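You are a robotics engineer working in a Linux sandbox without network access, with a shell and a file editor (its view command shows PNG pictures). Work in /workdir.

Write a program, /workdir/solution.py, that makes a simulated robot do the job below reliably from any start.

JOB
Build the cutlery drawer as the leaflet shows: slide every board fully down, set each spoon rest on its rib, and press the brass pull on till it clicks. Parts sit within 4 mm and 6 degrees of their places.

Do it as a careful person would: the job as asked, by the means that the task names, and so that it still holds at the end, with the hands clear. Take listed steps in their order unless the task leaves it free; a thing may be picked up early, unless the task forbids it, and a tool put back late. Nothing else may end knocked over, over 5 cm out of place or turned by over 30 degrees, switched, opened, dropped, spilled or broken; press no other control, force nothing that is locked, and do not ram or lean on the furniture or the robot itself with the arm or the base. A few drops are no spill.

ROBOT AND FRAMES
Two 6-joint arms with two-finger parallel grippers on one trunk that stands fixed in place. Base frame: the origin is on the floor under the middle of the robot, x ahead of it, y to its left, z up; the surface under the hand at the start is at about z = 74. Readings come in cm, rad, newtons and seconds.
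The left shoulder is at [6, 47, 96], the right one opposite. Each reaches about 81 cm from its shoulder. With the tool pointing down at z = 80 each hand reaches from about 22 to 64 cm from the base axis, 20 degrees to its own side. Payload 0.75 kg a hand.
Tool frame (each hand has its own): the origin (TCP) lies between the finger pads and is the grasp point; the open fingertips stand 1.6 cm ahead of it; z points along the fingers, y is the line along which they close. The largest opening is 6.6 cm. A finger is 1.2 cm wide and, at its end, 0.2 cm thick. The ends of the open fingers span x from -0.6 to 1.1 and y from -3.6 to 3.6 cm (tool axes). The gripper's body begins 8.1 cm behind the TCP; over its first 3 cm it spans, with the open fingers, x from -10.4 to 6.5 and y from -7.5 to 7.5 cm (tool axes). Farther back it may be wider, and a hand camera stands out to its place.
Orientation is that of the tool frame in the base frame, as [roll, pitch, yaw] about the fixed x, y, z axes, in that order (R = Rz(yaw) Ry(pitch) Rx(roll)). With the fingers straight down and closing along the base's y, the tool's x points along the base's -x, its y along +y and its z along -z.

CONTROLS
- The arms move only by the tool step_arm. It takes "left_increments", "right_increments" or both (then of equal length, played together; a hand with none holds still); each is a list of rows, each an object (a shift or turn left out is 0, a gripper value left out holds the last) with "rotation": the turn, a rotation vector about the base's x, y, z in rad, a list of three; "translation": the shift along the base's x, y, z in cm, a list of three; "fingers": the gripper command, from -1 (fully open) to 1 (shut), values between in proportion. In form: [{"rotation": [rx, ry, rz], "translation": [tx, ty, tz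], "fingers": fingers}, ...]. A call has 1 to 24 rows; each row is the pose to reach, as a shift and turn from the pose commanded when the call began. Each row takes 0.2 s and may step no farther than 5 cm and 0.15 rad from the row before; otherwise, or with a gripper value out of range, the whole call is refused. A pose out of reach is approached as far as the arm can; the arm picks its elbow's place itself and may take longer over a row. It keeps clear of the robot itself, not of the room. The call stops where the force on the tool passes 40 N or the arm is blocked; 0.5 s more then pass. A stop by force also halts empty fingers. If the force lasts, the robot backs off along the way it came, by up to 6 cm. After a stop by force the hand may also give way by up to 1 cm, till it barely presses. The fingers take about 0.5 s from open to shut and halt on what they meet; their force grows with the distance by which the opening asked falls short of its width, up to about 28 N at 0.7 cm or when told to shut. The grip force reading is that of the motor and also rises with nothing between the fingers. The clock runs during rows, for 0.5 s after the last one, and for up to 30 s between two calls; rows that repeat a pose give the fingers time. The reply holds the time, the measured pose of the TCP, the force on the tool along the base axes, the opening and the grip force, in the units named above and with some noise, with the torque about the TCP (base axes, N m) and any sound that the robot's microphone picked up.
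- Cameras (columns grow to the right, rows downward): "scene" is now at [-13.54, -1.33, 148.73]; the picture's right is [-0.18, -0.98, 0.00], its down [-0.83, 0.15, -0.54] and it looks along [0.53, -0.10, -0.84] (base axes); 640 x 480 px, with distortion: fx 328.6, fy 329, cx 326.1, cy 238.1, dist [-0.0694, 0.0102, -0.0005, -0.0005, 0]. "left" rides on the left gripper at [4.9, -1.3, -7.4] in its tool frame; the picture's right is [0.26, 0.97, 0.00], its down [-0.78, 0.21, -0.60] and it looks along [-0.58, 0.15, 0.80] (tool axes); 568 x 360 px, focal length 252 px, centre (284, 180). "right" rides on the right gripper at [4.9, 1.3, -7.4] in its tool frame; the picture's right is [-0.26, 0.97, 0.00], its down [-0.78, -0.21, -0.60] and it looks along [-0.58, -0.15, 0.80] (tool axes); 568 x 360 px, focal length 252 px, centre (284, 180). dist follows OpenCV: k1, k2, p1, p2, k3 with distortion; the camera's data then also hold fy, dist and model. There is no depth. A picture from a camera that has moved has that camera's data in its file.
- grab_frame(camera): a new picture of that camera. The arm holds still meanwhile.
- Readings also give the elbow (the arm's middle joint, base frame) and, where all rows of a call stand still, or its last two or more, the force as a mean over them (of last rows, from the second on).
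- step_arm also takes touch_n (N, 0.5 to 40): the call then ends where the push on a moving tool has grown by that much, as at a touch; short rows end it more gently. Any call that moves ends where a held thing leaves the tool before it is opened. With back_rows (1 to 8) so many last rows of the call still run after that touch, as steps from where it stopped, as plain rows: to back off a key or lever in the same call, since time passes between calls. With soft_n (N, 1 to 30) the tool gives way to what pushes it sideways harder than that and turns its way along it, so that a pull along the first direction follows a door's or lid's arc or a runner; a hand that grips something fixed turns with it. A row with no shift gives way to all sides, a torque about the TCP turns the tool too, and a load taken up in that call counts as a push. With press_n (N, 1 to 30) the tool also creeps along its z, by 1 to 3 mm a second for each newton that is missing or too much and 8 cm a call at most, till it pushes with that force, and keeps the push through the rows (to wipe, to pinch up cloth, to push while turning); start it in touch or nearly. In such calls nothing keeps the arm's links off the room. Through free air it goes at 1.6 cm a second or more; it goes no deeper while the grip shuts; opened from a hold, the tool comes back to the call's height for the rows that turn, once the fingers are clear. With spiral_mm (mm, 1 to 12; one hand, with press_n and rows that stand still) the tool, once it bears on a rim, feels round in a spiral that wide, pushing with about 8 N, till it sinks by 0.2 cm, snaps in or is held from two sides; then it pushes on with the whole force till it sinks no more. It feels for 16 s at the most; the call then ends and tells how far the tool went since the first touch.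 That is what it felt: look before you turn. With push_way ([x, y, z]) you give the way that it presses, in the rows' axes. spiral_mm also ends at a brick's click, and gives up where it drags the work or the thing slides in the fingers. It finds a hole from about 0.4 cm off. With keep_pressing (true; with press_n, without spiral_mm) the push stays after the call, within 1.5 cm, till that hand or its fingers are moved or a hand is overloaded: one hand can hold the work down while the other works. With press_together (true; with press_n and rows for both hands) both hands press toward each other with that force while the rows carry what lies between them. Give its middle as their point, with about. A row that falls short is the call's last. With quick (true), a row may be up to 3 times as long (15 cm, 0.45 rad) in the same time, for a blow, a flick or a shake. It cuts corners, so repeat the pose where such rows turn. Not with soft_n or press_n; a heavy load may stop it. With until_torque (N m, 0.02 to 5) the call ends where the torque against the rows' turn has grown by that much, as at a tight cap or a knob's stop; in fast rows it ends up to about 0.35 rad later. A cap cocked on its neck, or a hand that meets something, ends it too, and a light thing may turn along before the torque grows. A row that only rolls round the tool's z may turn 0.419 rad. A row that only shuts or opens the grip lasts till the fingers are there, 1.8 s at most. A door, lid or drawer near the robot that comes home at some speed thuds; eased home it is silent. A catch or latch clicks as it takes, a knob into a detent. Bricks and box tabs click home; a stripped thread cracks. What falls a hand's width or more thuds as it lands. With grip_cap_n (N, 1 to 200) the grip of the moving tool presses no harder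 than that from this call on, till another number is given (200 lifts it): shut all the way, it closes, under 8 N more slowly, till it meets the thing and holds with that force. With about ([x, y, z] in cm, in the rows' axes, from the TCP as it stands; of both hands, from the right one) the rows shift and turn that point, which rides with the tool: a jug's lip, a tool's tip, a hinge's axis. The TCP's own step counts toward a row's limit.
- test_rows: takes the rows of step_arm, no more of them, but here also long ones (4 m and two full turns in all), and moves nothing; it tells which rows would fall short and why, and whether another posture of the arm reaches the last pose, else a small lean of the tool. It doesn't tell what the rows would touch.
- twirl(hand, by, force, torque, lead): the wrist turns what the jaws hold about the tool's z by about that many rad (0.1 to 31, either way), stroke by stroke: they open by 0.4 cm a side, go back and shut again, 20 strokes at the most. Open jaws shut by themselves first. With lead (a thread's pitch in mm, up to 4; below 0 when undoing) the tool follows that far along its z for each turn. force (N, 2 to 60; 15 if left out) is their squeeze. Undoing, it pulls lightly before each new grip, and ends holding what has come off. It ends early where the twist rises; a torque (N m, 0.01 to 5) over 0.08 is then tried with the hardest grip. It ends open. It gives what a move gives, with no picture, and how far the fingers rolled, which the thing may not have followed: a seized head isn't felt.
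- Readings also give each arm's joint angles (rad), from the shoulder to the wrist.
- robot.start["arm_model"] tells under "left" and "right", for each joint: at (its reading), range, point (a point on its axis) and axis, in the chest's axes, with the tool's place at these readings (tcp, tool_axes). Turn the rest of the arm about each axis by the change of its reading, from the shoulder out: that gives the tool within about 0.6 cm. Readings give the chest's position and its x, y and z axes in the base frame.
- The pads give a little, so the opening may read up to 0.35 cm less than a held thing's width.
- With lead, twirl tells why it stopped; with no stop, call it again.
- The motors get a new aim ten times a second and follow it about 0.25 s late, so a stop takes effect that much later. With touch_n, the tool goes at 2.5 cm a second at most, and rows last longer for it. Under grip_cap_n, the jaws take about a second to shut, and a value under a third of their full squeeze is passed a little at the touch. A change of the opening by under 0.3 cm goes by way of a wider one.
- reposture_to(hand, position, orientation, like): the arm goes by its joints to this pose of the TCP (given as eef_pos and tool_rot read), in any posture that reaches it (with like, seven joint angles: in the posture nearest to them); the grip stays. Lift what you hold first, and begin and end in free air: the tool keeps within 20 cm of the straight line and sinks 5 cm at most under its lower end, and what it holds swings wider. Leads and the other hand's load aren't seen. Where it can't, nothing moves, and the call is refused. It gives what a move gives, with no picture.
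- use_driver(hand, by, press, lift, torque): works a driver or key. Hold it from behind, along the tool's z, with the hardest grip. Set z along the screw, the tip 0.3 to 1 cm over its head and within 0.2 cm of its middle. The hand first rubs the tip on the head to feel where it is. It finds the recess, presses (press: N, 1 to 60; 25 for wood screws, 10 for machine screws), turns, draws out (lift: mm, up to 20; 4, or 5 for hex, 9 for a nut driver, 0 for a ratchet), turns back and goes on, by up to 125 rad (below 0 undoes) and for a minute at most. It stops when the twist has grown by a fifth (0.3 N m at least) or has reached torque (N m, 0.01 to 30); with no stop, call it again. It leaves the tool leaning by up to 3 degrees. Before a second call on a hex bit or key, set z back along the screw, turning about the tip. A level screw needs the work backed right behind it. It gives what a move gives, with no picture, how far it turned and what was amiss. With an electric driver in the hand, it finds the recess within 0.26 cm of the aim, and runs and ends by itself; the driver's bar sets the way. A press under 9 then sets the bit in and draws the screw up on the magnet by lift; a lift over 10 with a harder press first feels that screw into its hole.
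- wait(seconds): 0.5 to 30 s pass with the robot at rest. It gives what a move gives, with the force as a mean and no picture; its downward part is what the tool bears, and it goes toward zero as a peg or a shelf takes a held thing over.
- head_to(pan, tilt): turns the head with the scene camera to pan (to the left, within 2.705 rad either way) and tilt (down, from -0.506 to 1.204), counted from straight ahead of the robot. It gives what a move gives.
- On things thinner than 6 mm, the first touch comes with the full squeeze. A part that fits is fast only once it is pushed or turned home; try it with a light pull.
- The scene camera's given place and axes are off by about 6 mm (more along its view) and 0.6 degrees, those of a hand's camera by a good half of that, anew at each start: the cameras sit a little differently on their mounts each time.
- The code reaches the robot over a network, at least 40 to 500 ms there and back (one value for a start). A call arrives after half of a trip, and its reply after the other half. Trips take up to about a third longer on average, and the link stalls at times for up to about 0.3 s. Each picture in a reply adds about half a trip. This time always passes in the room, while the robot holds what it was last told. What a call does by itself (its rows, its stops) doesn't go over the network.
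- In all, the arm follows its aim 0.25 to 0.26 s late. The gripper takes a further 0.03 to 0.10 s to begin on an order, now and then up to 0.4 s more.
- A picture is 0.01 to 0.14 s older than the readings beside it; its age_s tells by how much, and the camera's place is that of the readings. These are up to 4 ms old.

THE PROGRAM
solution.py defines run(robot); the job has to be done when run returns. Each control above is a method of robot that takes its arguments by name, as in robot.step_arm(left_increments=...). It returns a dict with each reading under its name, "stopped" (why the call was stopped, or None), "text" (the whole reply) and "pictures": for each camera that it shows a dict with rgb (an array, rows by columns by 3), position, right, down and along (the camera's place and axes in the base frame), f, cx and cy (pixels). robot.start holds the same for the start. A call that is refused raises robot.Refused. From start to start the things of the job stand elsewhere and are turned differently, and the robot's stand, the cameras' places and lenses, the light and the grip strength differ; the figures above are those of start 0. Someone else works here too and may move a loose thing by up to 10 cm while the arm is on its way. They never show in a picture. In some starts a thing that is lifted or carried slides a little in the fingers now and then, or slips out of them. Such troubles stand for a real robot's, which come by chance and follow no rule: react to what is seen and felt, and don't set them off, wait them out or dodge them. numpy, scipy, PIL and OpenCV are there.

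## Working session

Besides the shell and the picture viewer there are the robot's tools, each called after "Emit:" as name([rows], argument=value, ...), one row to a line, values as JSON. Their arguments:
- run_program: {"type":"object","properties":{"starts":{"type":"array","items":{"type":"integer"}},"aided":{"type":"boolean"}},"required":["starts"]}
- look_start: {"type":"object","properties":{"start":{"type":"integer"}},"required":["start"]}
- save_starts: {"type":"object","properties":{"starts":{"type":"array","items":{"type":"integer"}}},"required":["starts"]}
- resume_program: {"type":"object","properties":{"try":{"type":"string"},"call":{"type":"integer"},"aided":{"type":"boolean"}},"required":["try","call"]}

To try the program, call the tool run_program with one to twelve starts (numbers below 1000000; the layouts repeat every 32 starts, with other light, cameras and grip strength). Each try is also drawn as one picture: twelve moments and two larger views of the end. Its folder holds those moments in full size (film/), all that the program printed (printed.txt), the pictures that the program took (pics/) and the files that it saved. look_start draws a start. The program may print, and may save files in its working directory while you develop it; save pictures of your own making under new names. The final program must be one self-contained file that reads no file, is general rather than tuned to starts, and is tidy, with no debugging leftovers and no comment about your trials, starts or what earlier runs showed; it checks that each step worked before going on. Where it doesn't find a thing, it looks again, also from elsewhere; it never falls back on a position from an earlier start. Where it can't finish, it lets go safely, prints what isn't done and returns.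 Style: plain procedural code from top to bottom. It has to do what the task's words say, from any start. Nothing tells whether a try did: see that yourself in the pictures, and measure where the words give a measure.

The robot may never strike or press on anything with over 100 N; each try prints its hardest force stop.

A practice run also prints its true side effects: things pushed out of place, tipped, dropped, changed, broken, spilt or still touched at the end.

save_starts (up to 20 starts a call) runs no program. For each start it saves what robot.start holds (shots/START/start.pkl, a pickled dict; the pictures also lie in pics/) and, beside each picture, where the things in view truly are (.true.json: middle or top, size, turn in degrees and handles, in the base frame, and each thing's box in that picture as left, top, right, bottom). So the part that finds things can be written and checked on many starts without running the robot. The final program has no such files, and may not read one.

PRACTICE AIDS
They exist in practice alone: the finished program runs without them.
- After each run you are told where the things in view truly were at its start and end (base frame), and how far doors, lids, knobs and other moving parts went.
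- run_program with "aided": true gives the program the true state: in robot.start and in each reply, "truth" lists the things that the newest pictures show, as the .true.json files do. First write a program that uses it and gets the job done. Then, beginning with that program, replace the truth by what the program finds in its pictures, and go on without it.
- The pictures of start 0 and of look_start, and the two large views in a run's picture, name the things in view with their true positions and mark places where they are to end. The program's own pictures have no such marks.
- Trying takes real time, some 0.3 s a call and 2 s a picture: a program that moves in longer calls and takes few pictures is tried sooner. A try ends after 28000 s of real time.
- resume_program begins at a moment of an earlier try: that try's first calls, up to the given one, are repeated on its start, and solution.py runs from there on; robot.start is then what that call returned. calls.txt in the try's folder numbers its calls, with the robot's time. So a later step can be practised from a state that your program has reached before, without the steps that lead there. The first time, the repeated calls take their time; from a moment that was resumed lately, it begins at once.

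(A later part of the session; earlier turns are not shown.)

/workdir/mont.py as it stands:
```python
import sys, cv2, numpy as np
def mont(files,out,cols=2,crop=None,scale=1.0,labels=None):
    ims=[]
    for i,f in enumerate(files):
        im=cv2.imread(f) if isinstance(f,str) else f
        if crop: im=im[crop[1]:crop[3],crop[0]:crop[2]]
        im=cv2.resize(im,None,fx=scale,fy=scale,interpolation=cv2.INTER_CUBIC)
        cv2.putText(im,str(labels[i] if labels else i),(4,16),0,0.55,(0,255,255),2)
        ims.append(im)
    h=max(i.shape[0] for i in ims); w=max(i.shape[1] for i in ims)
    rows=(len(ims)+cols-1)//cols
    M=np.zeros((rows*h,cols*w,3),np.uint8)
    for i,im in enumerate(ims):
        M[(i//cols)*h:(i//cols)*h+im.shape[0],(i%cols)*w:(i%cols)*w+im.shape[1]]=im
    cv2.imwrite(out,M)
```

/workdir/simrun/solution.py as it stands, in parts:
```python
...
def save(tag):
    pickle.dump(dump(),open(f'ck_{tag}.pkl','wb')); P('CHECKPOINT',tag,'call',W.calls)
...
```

Emit:
run_program(starts=[8208,8215,8220,8221,8222,8223,8224,8225,8226,8227,8228,8229])

```text
start 8208: the program ran to its end; ended at 1956 s after 828 calls; force stops 0; side effects: none; picture: runs/048_start8208/film.png
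truly, at the start (base frame, cm): drawer shell middle [55.1, -2.0, 77.5], turned -81.0 degrees; grooved end board middle [49.5, 36.5, 77.6], turned -90.0 degrees; grooved end board middle [49.5, 32.5, 77.6], turned -90.0 degrees; long divider middle [49.5, 28.5, 77.0], turned 0.0 degrees; long divider middle [49.5, 24.7, 77.0], turned 0.0 degrees; long divider middle [49.5, 20.9, 77.0], turned 0.0 degrees; cross divider middle [52.5, -30.0, 77.0], turned -90.0 degrees; cross divider middle [52.5, -33.8, 77.0], turned -90.0 degrees; spoon rest middle [36.7, -24.8, 75.3], turned 1.0 degrees; spoon rest middle [35.7, -51.2, 75.3], turned 51.0 degrees; spoon rest middle [58.4, -53.7, 75.3], turned -103.0 degrees; spoon rest middle [37.5, -43.2, 75.3], turned -56.0 degrees; drawer front middle [57.6, -47.0, 76.0], turned -91.0 degrees; edge pull middle [47.2, -52.4, 74.8], turned -64.0 degrees
truly, at the end (base frame, cm): drawer shell middle [45.7, -4.8, 77.5], turned 149.0 degrees; grooved end board middle [59.4, -13.0, 77.9], turned 149.0 degrees; grooved end board middle [32.7, 3.1, 77.9], turned -31.0 degrees; long divider middle [46.1, -4.9, 77.3], turned 149.0 degrees; long divider middle [43.2, -9.6, 77.3], turned 149.0 degrees; long divider middle [48.9, -0.3, 77.3], turned 149.0 degrees; cross divider middle [42.4, -2.8, 77.3], turned 149.0 degrees; cross divider middle [37.7, 0.1, 77.3], turned -31.0 degrees; spoon rest middle [57.9, -2.6, 76.2], turned 149.0 degrees; spoon rest middle [52.4, -11.9, 76.2], turned 149.0 degrees; spoon rest middle [49.5, -16.7, 76.2], turned 148.0 degrees; spoon rest middle [55.1, -7.3, 76.2], turned -30.0 degrees; drawer front middle [30.4, 4.5, 78.3], turned 149.0 degrees; edge pull middle [29.1, 5.3, 81.6], turned 148.0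 degrees
The drawer is built.

start 8215: the program ran to its end; ended at 1654 s after 726 calls; force stops 0; side effects: none; picture: runs/048_start8215/film.png
truly, at the start (base frame, cm): drawer shell middle [36.4, -2.6, 77.5], turned -99.0 degrees; grooved end board middle [39.5, 36.5, 77.6], turned -90.0 degrees; grooved end board middle [39.5, 32.5, 77.6], turned -90.0 degrees; long divider middle [39.5, 28.5, 77.0], turned 0.0 degrees; long divider middle [39.5, 24.7, 77.0], turned 0.0 degrees; long divider middle [39.5, 20.9, 77.0], turned 0.0 degrees; cross divider middle [42.5, -30.0, 77.0], turned -90.0 degrees; cross divider middle [42.5, -33.8, 77.0], turned -90.0 degrees; spoon rest middle [34.7, -48.2, 75.3], turned 27.0 degrees; spoon rest middle [66.1, -33.3, 75.3], turned 159.0 degrees; spoon rest middle [39.6, -58.7, 75.3], turned 109.0 degrees; spoon rest middle [56.1, -45.4, 75.3], turned 73.0 degrees; drawer front middle [42.5, -38.5, 78.8], turned -90.0 degrees; edge pull middle [25.5, -33.0, 75.8], turned -90.0 degrees; drawer leaflet middle [67.9, 2.1, 87.3], turned -95.0 degrees
truly, at the end (base frame, cm): drawer shell middle [33.5, -6.4, 77.5], turned -83.0 degrees; grooved end board middle [31.5, 9.5, 77.9], turned -83.0 degrees; grooved end board middle [35.3, -21.4, 77.9], turned 97.0 degrees; long divider middle [28.0, -6.6, 77.3], turned -83.0 degrees; long divider middle [33.4, -6.0, 77.3], turned -83.0 degrees; long divider middle [38.8, -5.3, 77.3], turned -83.0 degrees; cross divider middle [33.9, -10.1, 77.3], turned -83.0 degrees; cross divider middle [34.5, -15.5, 77.3], turned -83.0 degrees; spoon rest middle [29.8, 2.7, 76.2], turned -83.0 degrees; spoon rest middle [40.5, 3.9, 76.2], turned 96.0 degrees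; spoon rest middle [24.3, 2.1, 76.2], turned -83.0 degrees; spoon rest middle [35.1, 3.3, 76.2], turned -83.0 degrees; drawer front middle [35.6, -24.2, 78.3], turned -83.0 degrees; edge pull middle [35.7, -25.6, 81.6], turned -83.0 degrees
The drawer is built.

start 8220: the program ran to its end; ended at 1825 s after 851 calls; force stops 0; side effects: none; picture: runs/048_start8220/film.png
truly, at the start (base frame, cm): drawer shell middle [46.0, -2.6, 77.5], turned -88.0 degrees; grooved end board middle [39.5, 36.5, 77.6], turned -90.0 degrees; grooved end board middle [39.5, 32.5, 77.6], turned -90.0 degrees; long divider middle [39.5, 28.5, 77.0], turned 0.0 degrees; long divider middle [39.5, 24.7, 77.0], turned 0.0 degrees; long divider middle [39.5, 20.9, 77.0], turned 0.0 degrees; cross divider middle [42.5, -30.0, 77.0], turned -90.0 degrees; cross divider middle [42.5, -33.8, 77.0], turned -90.0 degrees; spoon rest middle [27.3, -57.3, 75.3], turned -137.0 degrees; spoon rest middle [59.4, -25.3, 75.3], turned -121.0 degrees; spoon rest middle [45.8, -55.6, 75.3], turned -134.0 degrees; spoon rest middle [36.0, -52.7, 75.3], turned -24.0 degrees; drawer front middle [42.5, -38.5, 78.8], turned -90.0 degrees; edge pull middle [45.4, -45.4, 74.8], turned 169.0 degrees
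truly, at the end (base frame, cm): drawer shell middle [35.4, -5.6, 77.5], turned -88.0 degrees; grooved end board middle [34.8, 10.4, 77.9], turned -88.0 degrees; grooved end board middle [35.9, -20.8, 77.9], turned 92.0 degrees; long divider middle [29.9, -5.3, 77.3], turned -88.0 degrees; long divider middle [35.3, -5.1, 77.3], turned -88.0 degrees; long divider middle [40.8, -4.9, 77.3], turned -88.0 degrees; cross divider middle [35.5, -9.4, 77.3], turned -88.0 degrees; cross divider middle [35.7, -14.9, 77.3], turned -88.0 degrees; spoon rest middle [43.2, 4.2, 76.2], turned -88.0 degrees; spoon rest middle [26.9, 3.5, 76.2], turned 92.0 degrees; spoon rest middle [37.8, 3.9, 76.2], turned 92.0 degrees; spoon rest middle [32.4, 3.7, 76.2], turned -88.0 degrees; drawer front middle [36.1, -23.5, 78.3], turned -88.0 degrees; edge pull middle [36.2, -25.0, 81.6], turned -87.0 degrees
The drawer is built.

start 8221: the program ran to its end; ended at 1842 s after 856 calls; force stops 0; side effects: none; picture: runs/048_start8221/film.png
truly, at the start (base frame, cm): drawer shell middle [40.8, -7.0, 77.5], turned 113.0 degrees; grooved end board middle [39.5, 36.5, 77.6], turned -90.0 degrees; grooved end board middle [39.5, 32.5, 77.6], turned -90.0 degrees; long divider middle [39.5, 28.5, 77.0], turned 0.0 degrees; long divider middle [39.5, 24.7, 77.0], turned 0.0 degrees; long divider middle [39.5, 20.9, 77.0], turned 0.0 degrees; cross divider middle [42.5, -30.0, 77.0], turned -90.0 degrees; cross divider middle [42.5, -33.8, 77.0], turned -90.0 degrees; spoon rest middle [63.2, -25.3, 75.3], turned 175.0 degrees; spoon rest middle [58.3, -33.3, 75.3], turned -126.0 degrees; spoon rest middle [51.6, -53.6, 75.3], turned 32.0 degrees; spoon rest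 middle [34.1, -56.0, 75.3], turned 146.0 degrees; drawer front middle [42.5, -38.5, 78.8], turned -90.0 degrees; edge pull middle [25.5, -33.0, 75.8], turned -90.0 degrees; drawer leaflet middle [71.8, 5.4, 87.3], turned -84.0 degrees
truly, at the end (base frame, cm): drawer shell middle [44.8, -13.1, 77.5], turned -177.0 degrees; grooved end board middle [29.7, -14.0, 77.9], turned 3.0 degrees; grooved end board middle [60.8, -12.3, 77.9], turned -177.0 degrees; long divider middle [44.9, -7.7, 77.3], turned -177.0 degrees; long divider middle [45.2, -13.1, 77.3], turned -177.0 degrees; long divider middle [45.5, -18.6, 77.3], turned -177.0 degrees; cross divider middle [41.0, -13.4, 77.3], turned -177.0 degrees; cross divider middle [35.5, -13.7, 77.3], turned -177.0 degrees; spoon rest middle [54.7, -20.8, 76.2], turned 3.0 degrees; spoon rest middle [54.4, -15.5, 76.2], turned 3.0 degrees; spoon rest middle [53.8, -4.4, 76.2], turned -177.0 degrees; spoon rest middle [54.1, -9.8, 76.2], turned -176.0 degrees; drawer front middle [26.9, -13.9, 78.3], turned -177.0 degrees; edge pull middle [25.5, -14.0, 81.6], turned -177.0 degrees
The drawer is built.

start 8222: the program ran to its end; ended at 1865 s after 847 calls; force stops 0; side effects: none; picture: runs/048_start8222/film.png
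truly, at the start (base frame, cm): drawer shell middle [42.2, -5.5, 77.5], turned -180.0 degrees; grooved end board middle [39.5, 36.5, 77.6], turned -90.0 degrees; grooved end board middle [39.5, 32.5, 77.6], turned -90.0 degrees; long divider middle [39.5, 28.5, 77.0], turned 0.0 degrees; long divider middle [39.5, 24.7, 77.0], turned 0.0 degrees; long divider middle [39.5, 20.9, 77.0], turned 0.0 degrees; cross divider middle [42.5, -30.0, 77.0], turned -90.0 degrees; cross divider middle [42.5, -33.8, 77.0], turned -90.0 degrees; spoon rest middle [34.7, -48.0, 75.3], turned 11.0 degrees; spoon rest middle [38.5, -23.5, 75.3], turned -144.0 degrees; spoon rest middle [60.9, -20.4, 75.3], turned 85.0 degrees; spoon rest middle [24.5, -22.1, 75.3], turned 45.0 degrees; drawer front middle [46.9, -49.8, 78.4], turned -178.0 degrees; edge pull middle [51.4, -22.8, 74.8], turned -16.0 degrees; drawer leaflet middle [76.3, -9.0, 87.3], turned -93.0 degrees
truly, at the end (base frame, cm): drawer shell middle [34.3, -0.9, 77.5], turned -86.0 degrees; grooved end board middle [35.3, -16.0, 77.9], turned 94.0 degrees; grooved end board middle [33.3, 15.1, 77.9], turned -86.0 degrees; long divider middle [28.8, -0.9, 77.3], turned -86.0 degrees; long divider middle [34.3, -0.5, 77.3], turned -86.0 degrees; long divider middle [39.7, -0.2, 77.3], turned -86.0 degrees; cross divider middle [34.5, -4.7, 77.3], turned -86.0 degrees; cross divider middle [34.9, -10.2, 77.3], turned 94.0 degrees; spoon rest middle [36.6, 8.7, 76.2], turned -86.0 degrees; spoon rest middle [41.9, 9.0, 76.2], turned 94.0 degrees; spoon rest middle [31.0, 8.3, 76.2], turned 94.0 degrees; spoon rest middle [25.6, 7.9, 76.2], turned 94.0 degrees; drawer front middle [35.5, -18.8, 78.3], turned -86.0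 degrees; edge pull middle [35.6, -20.2, 81.6], turned -85.0 degrees
The drawer is built.

start 8223: the program ran to its end; ended at 2208 s after 1211 calls; force stops 0; side effects: none; picture: runs/048_start8223/film.png
truly, at the start (base frame, cm): drawer shell middle [45.4, -2.4, 77.5], turned 172.0 degrees; grooved end board middle [44.5, 36.5, 77.6], turned -90.0 degrees; grooved end board middle [44.5, 32.5, 77.6], turned -90.0 degrees; long divider middle [44.5, 28.5, 77.0], turned 0.0 degrees; long divider middle [44.5, 24.7, 77.0], turned 0.0 degrees; long divider middle [44.5, 20.9, 77.0], turned 0.0 degrees; cross divider middle [47.5, -30.0, 77.0], turned -90.0 degrees; cross divider middle [47.5, -33.8, 77.0], turned -90.0 degrees; spoon rest middle [31.3, -54.7, 75.3], turned 123.0 degrees; spoon rest middle [46.7, -56.4, 75.3], turned 15.0 degrees; spoon rest middle [50.4, -21.7, 75.3], turned 21.0 degrees; spoon rest middle [33.9, -24.2, 75.3], turned -86.0 degrees; drawer front middle [47.5, -38.5, 78.8], turned -90.0 degrees; edge pull middle [37.5, -44.6, 74.8], turned 79.0 degrees
truly, at the end (base frame, cm): drawer shell middle [35.8, -6.8, 77.5], turned -83.0 degrees; grooved end board middle [37.5, -21.9, 77.9], turned 97.0 degrees; grooved end board middle [34.1, 9.1, 77.9], turned -83.0 degrees; long divider middle [30.4, -7.0, 77.3], turned -84.0 degrees; long divider middle [35.8, -6.4, 77.3], turned -84.0 degrees; long divider middle [41.2, -5.8, 77.3], turned -84.0 degrees; cross divider middle [36.3, -10.6, 77.3], turned -83.0 degrees; cross divider middle [36.9, -16.0, 77.3], turned -83.0 degrees; spoon rest middle [26.8, 1.7, 76.2], turned 97.0 degrees; spoon rest middle [32.1, 2.3, 76.2], turned -83.0 degrees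; spoon rest middle [37.6, 2.9, 76.2], turned -84.0 degrees; spoon rest middle [43.0, 3.5, 76.2], turned 97.0 degrees; drawer front middle [37.8, -24.6, 78.3], turned -83.0 degrees; edge pull middle [38.0, -26.0, 81.6], turned -83.0 degrees
The drawer is built.

start 8224: the program ran to its end; ended at 1637 s after 738 calls; force stops 0; side effects: none; picture: runs/048_start8224/film.png
truly, at the start (base frame, cm): drawer shell middle [37.2, -4.5, 77.5], turned 90.0 degrees; grooved end board middle [39.5, 36.5, 77.6], turned -90.0 degrees; grooved end board middle [39.5, 32.5, 77.6], turned -90.0 degrees; long divider middle [39.5, 28.5, 77.0], turned 0.0 degrees; long divider middle [39.5, 24.7, 77.0], turned 0.0 degrees; long divider middle [39.5, 20.9, 77.0], turned 0.0 degrees; cross divider middle [42.5, -30.0, 77.0], turned -90.0 degrees; cross divider middle [42.5, -33.8, 77.0], turned -90.0 degrees; spoon rest middle [51.9, -57.3, 75.3], turned -171.0 degrees; spoon rest middle [67.3, -43.2, 75.3], turned 27.0 degrees; spoon rest middle [62.1, -29.1, 75.3], turned 55.0 degrees; spoon rest middle [27.3, -26.3, 75.3], turned 30.0 degrees; drawer front middle [42.5, -38.5, 78.8], turned -90.0 degrees; edge pull middle [31.3, -48.7, 74.8], turned -25.0 degrees; drawer leaflet middle [72.4, 0.9, 87.3], turned -79.0 degrees
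truly, at the end (base frame, cm): drawer shell middle [40.6, -10.5, 77.5], turned -22.0 degrees; grooved end board middle [54.7, -16.1, 77.9], turned 158.0 degrees; grooved end board middle [25.7, -4.6, 77.9], turned -22.0 degrees; long divider middle [40.2, -10.4, 77.3], turned -22.0 degrees; long divider middle [42.2, -5.4, 77.3], turned -22.0 degrees; long divider middle [38.2, -15.4, 77.3], turned -22.0 degrees; cross divider middle [44.1, -11.9, 77.3], turned -22.0 degrees; cross divider middle [49.2, -13.9, 77.3], turned 158.0 degrees; spoon rest middle [28.8, -14.5, 76.2], turned 158.0 degrees; spoon rest middle [34.9, 0.6, 76.2], turned -22.0 degrees; spoon rest middle [32.9, -4.5, 76.2], turned -22.0 degrees; spoon rest middle [30.9, -9.5, 76.2], turned -22.0 degrees; drawer front middle [57.2, -17.3, 78.3], turned -22.0 degrees; edge pull middle [58.6, -17.8, 81.6], turned -22.0 degrees
The drawer is built.

start 8225: the program ran to its end; ended at 1773 s after 834 calls; force stops 0; side effects: none; picture: runs/048_start8225/film.png
truly, at the start (base frame, cm): drawer shell middle [40.8, 1.0, 77.5], turned 92.0 degrees; grooved end board middle [39.5, 36.5, 77.6], turned -90.0 degrees; grooved end board middle [39.5, 32.5, 77.6], turned -90.0 degrees; long divider middle [39.5, 28.5, 77.0], turned 0.0 degrees; long divider middle [39.5, 24.7, 77.0], turned 0.0 degrees; long divider middle [39.5, 20.9, 77.0], turned 0.0 degrees; cross divider middle [42.5, -30.0, 77.0], turned -90.0 degrees; cross divider middle [42.5, -33.8, 77.0], turned -90.0 degrees; spoon rest middle [63.7, -34.6, 75.3], turned 120.0 degrees; spoon rest middle [57.9, -48.1, 75.3], turned 152.0 degrees; spoon rest middle [23.0, -39.0, 75.3], turned -40.0 degrees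; spoon rest middle [39.0, -48.1, 75.3], turned -171.0 degrees; drawer front middle [42.5, -38.5, 78.8], turned -90.0 degrees; edge pull middle [51.3, -21.2, 74.8], turned -1.0 degrees; drawer leaflet middle [73.7, -7.1, 87.3], turned -94.0 degrees
truly, at the end (base frame, cm): drawer shell middle [43.1, -8.3, 77.5], turned 157.0 degrees; grooved end board middle [29.2, -2.2, 77.9], turned -23.0 degrees; grooved end board middle [57.8, -14.8, 77.9], turned 157.0 degrees; long divider middle [41.4, -13.5, 77.3], turned 156.0 degrees; long divider middle [43.5, -8.5, 77.3], turned 156.0 degrees; long divider middle [45.7, -3.5, 77.3], turned 156.0 degrees; cross divider middle [39.7, -6.8, 77.3], turned 157.0 degrees; cross divider middle [34.6, -4.5, 77.3], turned 156.0 degrees; spoon rest middle [50.7, -14.6, 76.2], turned 157.0 degrees; spoon rest middle [55.0, -4.6, 76.2], turned 156.0 degrees; spoon rest middle [48.5, -19.6, 76.2], turned -23.0 degrees; spoon rest middle [52.8, -9.6, 76.2], turned 157.0 degrees; drawer front middle [26.7, -1.2, 78.3], turned 157.0 degrees; edge pull middle [25.3, -0.6, 81.6], turned 157.0 degrees
The drawer is built.

start 8226: the program ran to its end; ended at 2223 s after 1054 calls; force stops 0; side effects: none; picture: runs/048_start8226/film.png
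truly, at the start (base frame, cm): drawer shell middle [41.5, -4.3, 77.5], turned -92.0 degrees; grooved end board middle [39.5, 36.5, 77.6], turned -90.0 degrees; grooved end board middle [39.5, 32.5, 77.6], turned -90.0 degrees; long divider middle [39.5, 28.5, 77.0], turned 0.0 degrees; long divider middle [39.5, 24.7, 77.0], turned 0.0 degrees; long divider middle [39.5, 20.9, 77.0], turned 0.0 degrees; cross divider middle [42.5, -30.0, 77.0], turned -90.0 degrees; cross divider middle [42.5, -33.8, 77.0], turned -90.0 degrees; spoon rest middle [32.4, -45.0, 75.3], turned 157.0 degrees; spoon rest middle [31.1, -38.4, 75.3], turned 7.0 degrees; spoon rest middle [23.4, -45.0, 75.3], turned 178.0 degrees; spoon rest middle [62.0, -15.0, 75.3], turned -149.0 degrees; drawer front middle [61.8, -36.6, 78.2], turned 173.0 degrees; edge pull middle [52.3, -47.3, 74.8], turned -165.0 degrees
truly, at the end (base frame, cm): drawer shell middle [35.5, -5.8, 77.5], turned -90.0 degrees; grooved end board middle [35.6, 10.1, 77.9], turned -90.0 degrees; grooved end board middle [35.4, -21.0, 77.9], turned 90.0 degrees; long divider middle [30.1, -5.4, 77.3], turned -90.0 degrees; long divider middle [41.0, -5.5, 77.3], turned -90.0 degrees; long divider middle [35.5, -5.5, 77.3], turned -90.0 degrees; cross divider middle [35.5, -9.7, 77.3], turned -90.0 degrees; cross divider middle [35.4, -15.2, 77.3], turned -90.0 degrees; spoon rest middle [43.8, 3.5, 76.2], turned -90.0 degrees; spoon rest middle [38.4, 3.5, 76.2], turned -90.0 degrees; spoon rest middle [32.9, 3.6, 76.2], turned 90.0 degrees; spoon rest middle [27.3, 3.6, 76.2], turned 90.0 degrees; drawer front middle [35.5, -23.8, 78.3], turned -90.0 degrees; edge pull middle [35.5, -25.2, 81.6], turned -90.0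 degrees
The drawer is built.

start 8227: the program ran to its end; ended at 1677 s after 648 calls; force stops 0; side effects: none; picture: runs/048_start8227/film.png
truly, at the start (base frame, cm): drawer shell middle [35.9, -2.8, 77.5], turned -94.0 degrees; grooved end board middle [39.5, 36.5, 77.6], turned -90.0 degrees; grooved end board middle [39.5, 32.5, 77.6], turned -90.0 degrees; long divider middle [39.5, 28.5, 77.0], turned 0.0 degrees; long divider middle [39.5, 24.7, 77.0], turned 0.0 degrees; long divider middle [39.5, 20.9, 77.0], turned 0.0 degrees; cross divider middle [42.5, -30.0, 77.0], turned -90.0 degrees; cross divider middle [42.5, -33.8, 77.0], turned -90.0 degrees; spoon rest middle [28.3, -51.6, 75.3], turned 5.0 degrees; spoon rest middle [55.9, -19.4, 75.3], turned -50.0 degrees; spoon rest middle [40.1, -46.4, 75.3], turned 164.0 degrees; spoon rest middle [53.9, -50.6, 75.3], turned -123.0 degrees; drawer front middle [64.0, -42.7, 78.2], turned -4.0 degrees; edge pull middle [57.6, -26.9, 74.8], turned -15.0 degrees; drawer leaflet middle [74.0, 2.9, 87.3], turned -90.0 degrees
truly, at the end (base frame, cm): drawer shell middle [33.5, -6.7, 77.5], turned -87.0 degrees; grooved end board middle [32.6, 9.3, 77.9], turned -87.0 degrees; grooved end board middle [34.3, -21.8, 77.9], turned 93.0 degrees; long divider middle [28.0, -6.5, 77.3], turned -87.0 degrees; long divider middle [33.4, -6.2, 77.3], turned -87.0 degrees; long divider middle [38.8, -6.0, 77.3], turned -87.0 degrees; cross divider middle [33.6, -10.4, 77.3], turned -87.0 degrees; cross divider middle [33.9, -15.9, 77.3], turned -87.0 degrees; spoon rest middle [30.2, 2.6, 76.2], turned -87.0 degrees; spoon rest middle [41.1, 3.2, 76.2], turned -87.0 degrees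; spoon rest middle [24.8, 2.3, 76.2], turned 93.0 degrees; spoon rest middle [35.7, 2.9, 76.2], turned 93.0 degrees; drawer front middle [34.4, -24.6, 78.3], turned -87.0 degrees; edge pull middle [34.4, -26.0, 81.6], turned -87.0 degrees
The drawer is built.

start 8228: the program ran to its end; ended at 1697 s after 788 calls; force stops 0; side effects: none; picture: runs/048_start8228/film.png
truly, at the start (base frame, cm): drawer shell middle [44.8, -2.1, 77.5], turned -94.0 degrees; grooved end board middle [39.5, 36.5, 77.6], turned -90.0 degrees; grooved end board middle [39.5, 32.5, 77.6], turned -90.0 degrees; long divider middle [39.5, 28.5, 77.0], turned 0.0 degrees; long divider middle [39.5, 24.7, 77.0], turned 0.0 degrees; long divider middle [39.5, 20.9, 77.0], turned 0.0 degrees; cross divider middle [42.5, -30.0, 77.0], turned -90.0 degrees; cross divider middle [42.5, -33.8, 77.0], turned -90.0 degrees; spoon rest middle [35.2, -45.6, 75.3], turned -64.0 degrees; spoon rest middle [64.6, -37.0, 75.3], turned 83.0 degrees; spoon rest middle [34.7, -58.6, 75.3], turned 130.0 degrees; spoon rest middle [52.7, -49.6, 75.3], turned -45.0 degrees; drawer front middle [42.5, -38.5, 78.8], turned -90.0 degrees; edge pull middle [24.2, -21.4, 74.8], turned -129.0 degrees; drawer leaflet middle [73.8, -3.6, 87.3], turned -99.0 degrees
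truly, at the end (base frame, cm): drawer shell middle [38.3, -2.9, 77.5], turned -71.0 degrees; grooved end board middle [33.1, 12.3, 77.9], turned -71.0 degrees; grooved end board middle [43.2, -17.2, 77.9], turned 109.0 degrees; long divider middle [33.0, -4.3, 77.3], turned -71.0 degrees; long divider middle [38.2, -2.5, 77.3], turned -71.0 degrees; long divider middle [43.4, -0.7, 77.3], turned -71.0 degrees; cross divider middle [39.5, -6.5, 77.3], turned -71.0 degrees; cross divider middle [41.3, -11.7, 77.3], turned -71.0 degrees; spoon rest middle [32.8, 5.2, 76.2], turned -71.0 degrees; spoon rest middle [27.5, 3.4, 76.2], turned -70.0 degrees; spoon rest middle [43.0, 8.7, 76.2], turned 109.0 degrees; spoon rest middle [38.0, 7.0, 76.2], turned 109.0 degrees; drawer front middle [44.2, -19.8, 78.3], turned -71.0 degrees; edge pull middle [44.7, -21.2, 81.6], turned -71.0 degrees
The drawer is built.

start 8229: the program ran to its end; ended at 2398 s after 1139 calls; force stops 0; side effects: none; picture: runs/048_start8229/film.png
truly, at the start (base frame, cm): drawer shell middle [47.0, -2.7, 77.5], turned -88.0 degrees; grooved end board middle [39.5, 36.5, 77.6], turned -90.0 degrees; grooved end board middle [39.5, 32.5, 77.6], turned -90.0 degrees; long divider middle [39.5, 28.5, 77.0], turned 0.0 degrees; long divider middle [39.5, 24.7, 77.0], turned 0.0 degrees; long divider middle [39.5, 20.9, 77.0], turned 0.0 degrees; cross divider middle [42.5, -30.0, 77.0], turned -90.0 degrees; cross divider middle [42.5, -33.8, 77.0], turned -90.0 degrees; spoon rest middle [28.8, -42.3, 75.3], turned 178.0 degrees; spoon rest middle [40.8, -45.5, 75.3], turned -9.0 degrees; spoon rest middle [47.0, -59.2, 75.3], turned -96.0 degrees; spoon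 rest middle [47.0, -43.7, 75.3], turned 28.0 degrees; drawer front middle [56.5, -43.1, 78.2], turned -179.0 degrees; edge pull middle [24.5, -16.2, 74.8], turned 169.0 degrees; drawer leaflet middle [73.8, -9.4, 87.3], turned -94.0 degrees
truly, at the end (base frame, cm): drawer shell middle [45.1, -2.6, 77.5], turned 166.0 degrees; grooved end board middle [60.6, -6.3, 77.9], turned 166.0 degrees; grooved end board middle [30.3, 1.0, 77.9], turned -14.0 degrees; long divider middle [46.7, 2.6, 77.3], turned 167.0 degrees; long divider middle [45.5, -2.7, 77.3], turned 167.0 degrees; long divider middle [44.2, -8.0, 77.3], turned 167.0 degrees; cross divider middle [41.4, -1.7, 77.3], turned 166.0 degrees; cross divider middle [36.0, -0.4, 77.3], turned 166.0 degrees; spoon rest middle [52.3, -12.6, 76.2], turned 166.0 degrees; spoon rest middle [56.2, 3.2, 76.2], turned -14.0 degrees; spoon rest middle [53.6, -7.3, 76.2], turned 167.0 degrees; spoon rest middle [54.9, -2.0, 76.2], turned 167.0 degrees; drawer front middle [27.7, 1.6, 78.3], turned 166.0 degrees; edge pull middle [26.2, 2.0, 81.6], turned 167.0 degrees
The drawer is built.
```

```bash
cd /workdir; cmp solution.py runs/048_start8229/solution.py && echo same; cat runs/048_start*/printed.txt | sort | uniq -c; rm -f v/a.png v/b.png; python - <<'E'
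import glob
from mont import mont
for r,o in ((8223,'v/a.png'),(8229,'v/b.png'),(8226,'v/c48.png')):
    fs=sorted(glob.glob(f'runs/048_start{r}/pics/*_scene.png'),key=lambda f:int(f.split('/')[-1].split('_')[0]))
    from PIL import Image, ImageDraw
    n=[int(f.split('/')[-1].split('_')[0]) for f in fs]
    keep=[f for i,f in enumerate(fs) if i and not (2<=n[i]-n[i-1]<=4) and not (i+1<len(n) and 2<=n[i+1]-n[i]<=4)]
    C=5; im=Image.new('RGB',(C*400,((len(keep)+C-1)//C)*200))
    for i,f in enumerate(keep):
        t=Image.open(f).convert('RGB').crop((130,130,530,330)); ImageDraw.Draw(t).text((2,2),f.split('/')[-1],fill='yellow'); im.paste(t,(i%C*400,i//C*200))
    im.save(o); print(r,len(keep))
E
```

```text
same
     12 The drawer is built.
8223 22
8229 22
8226 22
```

View /workdir/v/a.png

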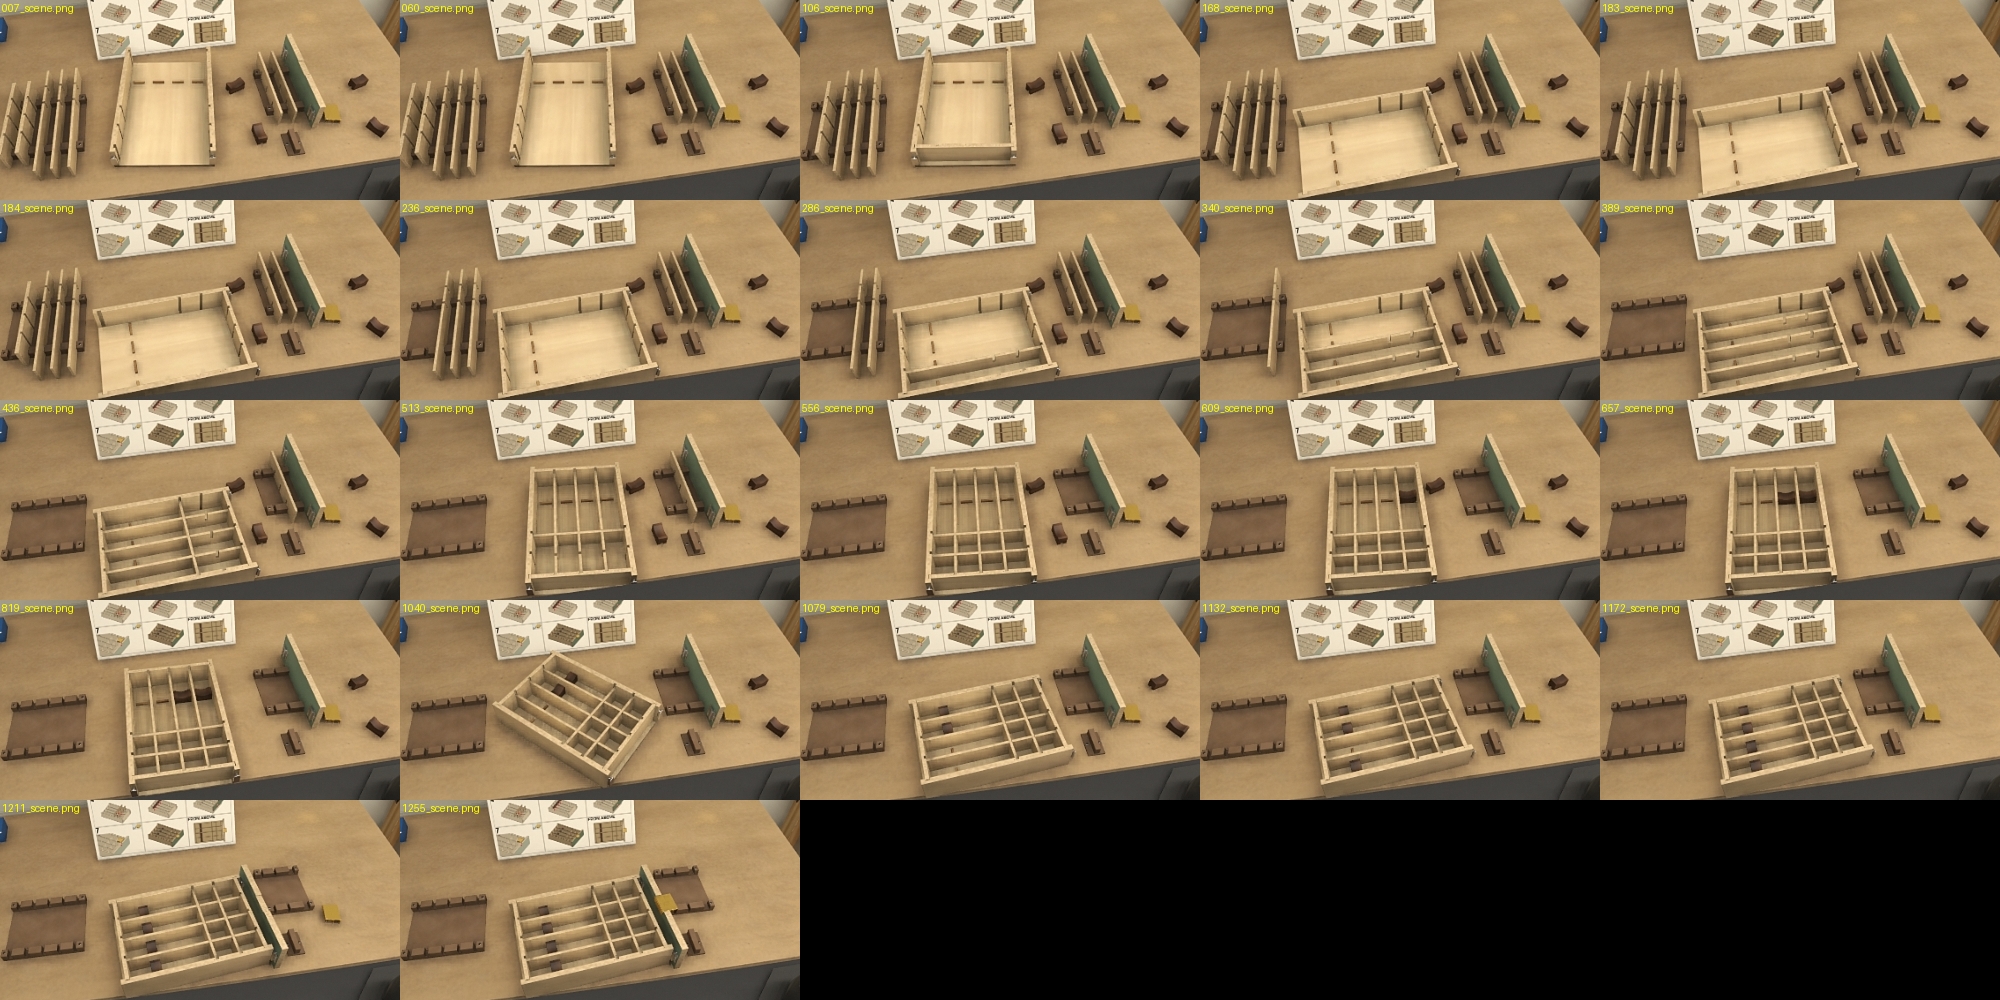

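View /workdir/v/b.png

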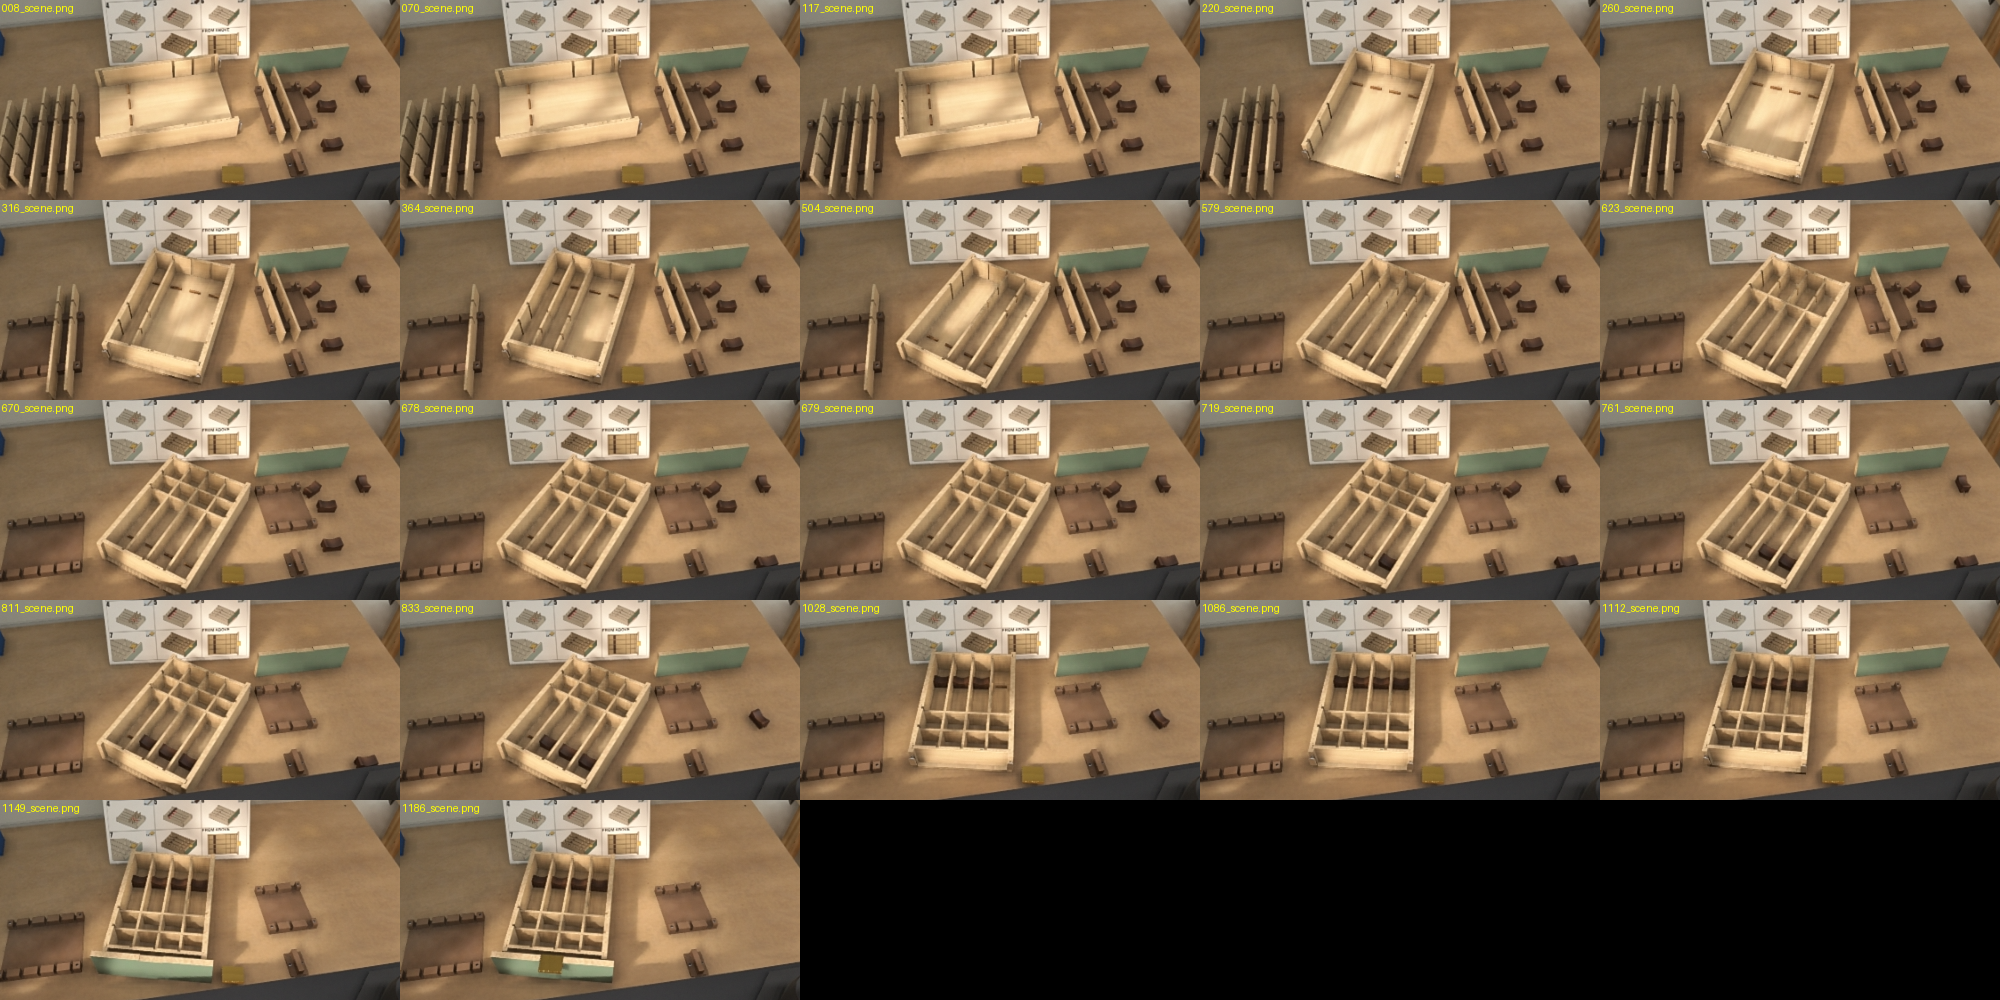

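View /workdir/v/c48.png

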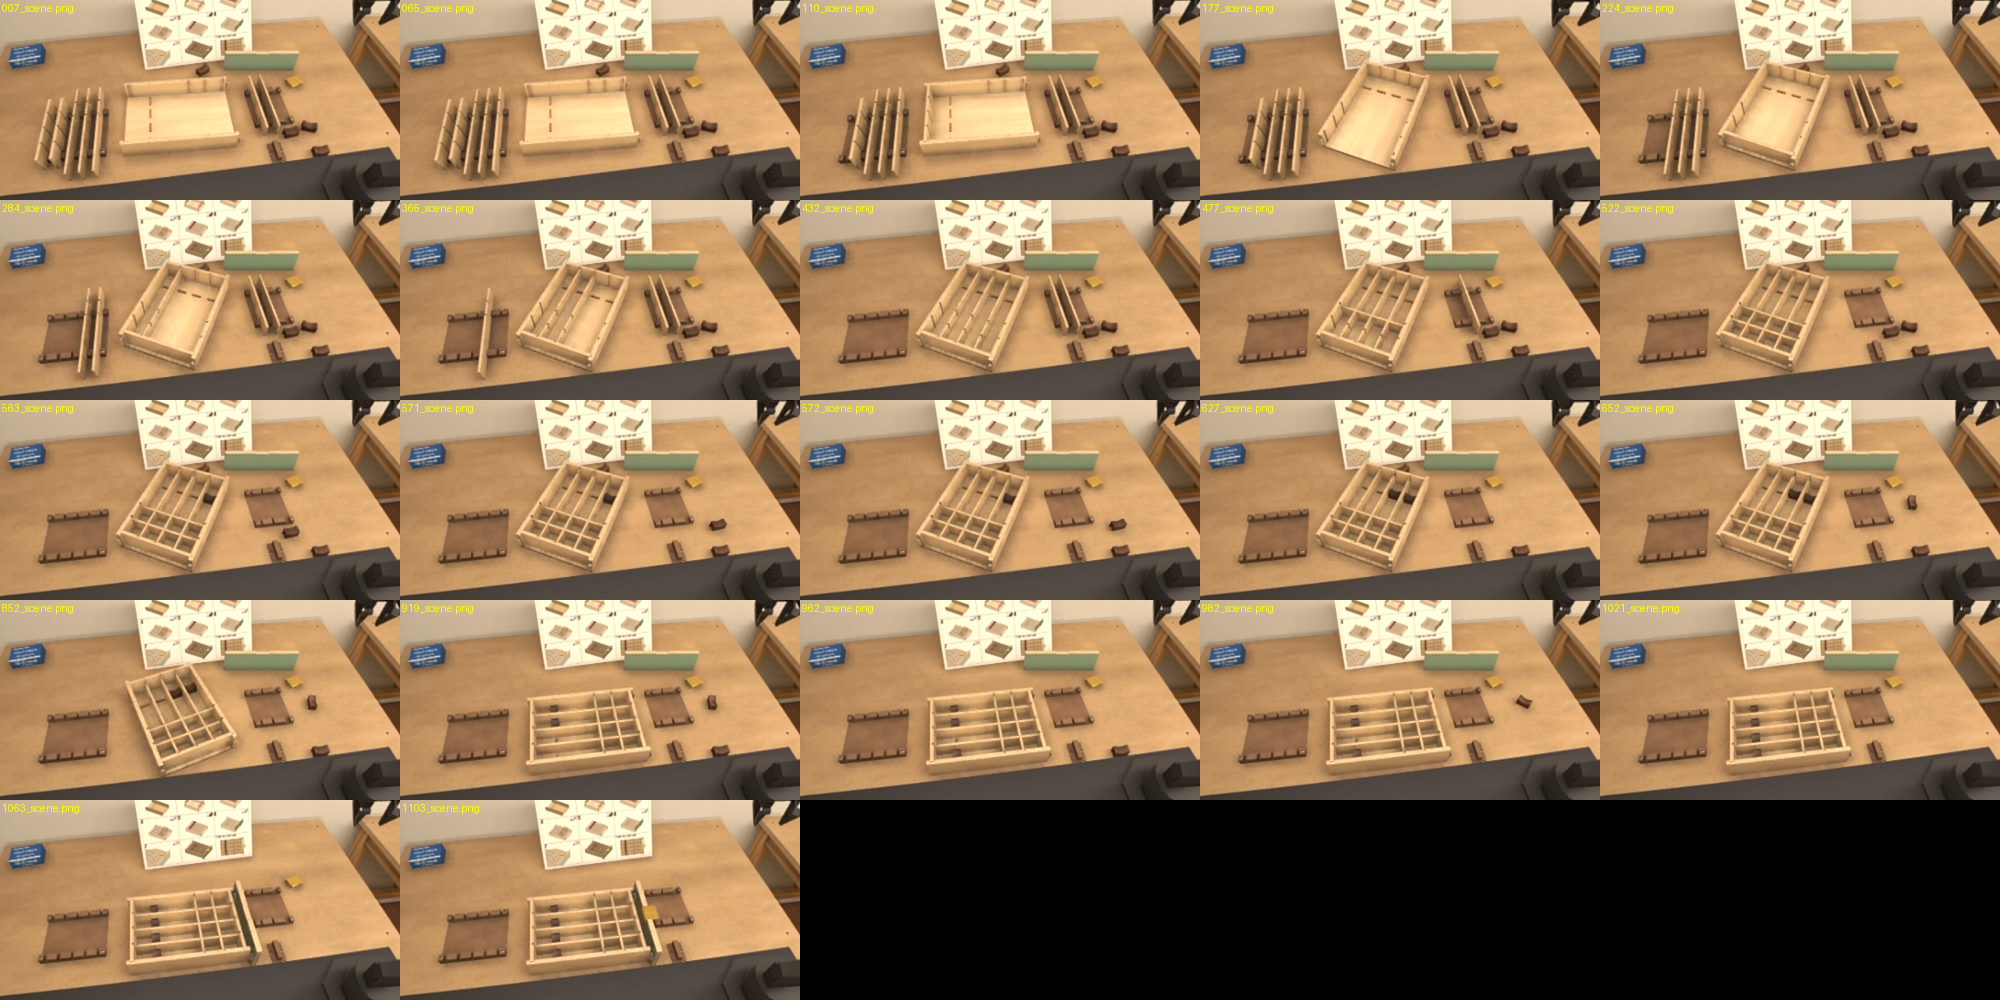

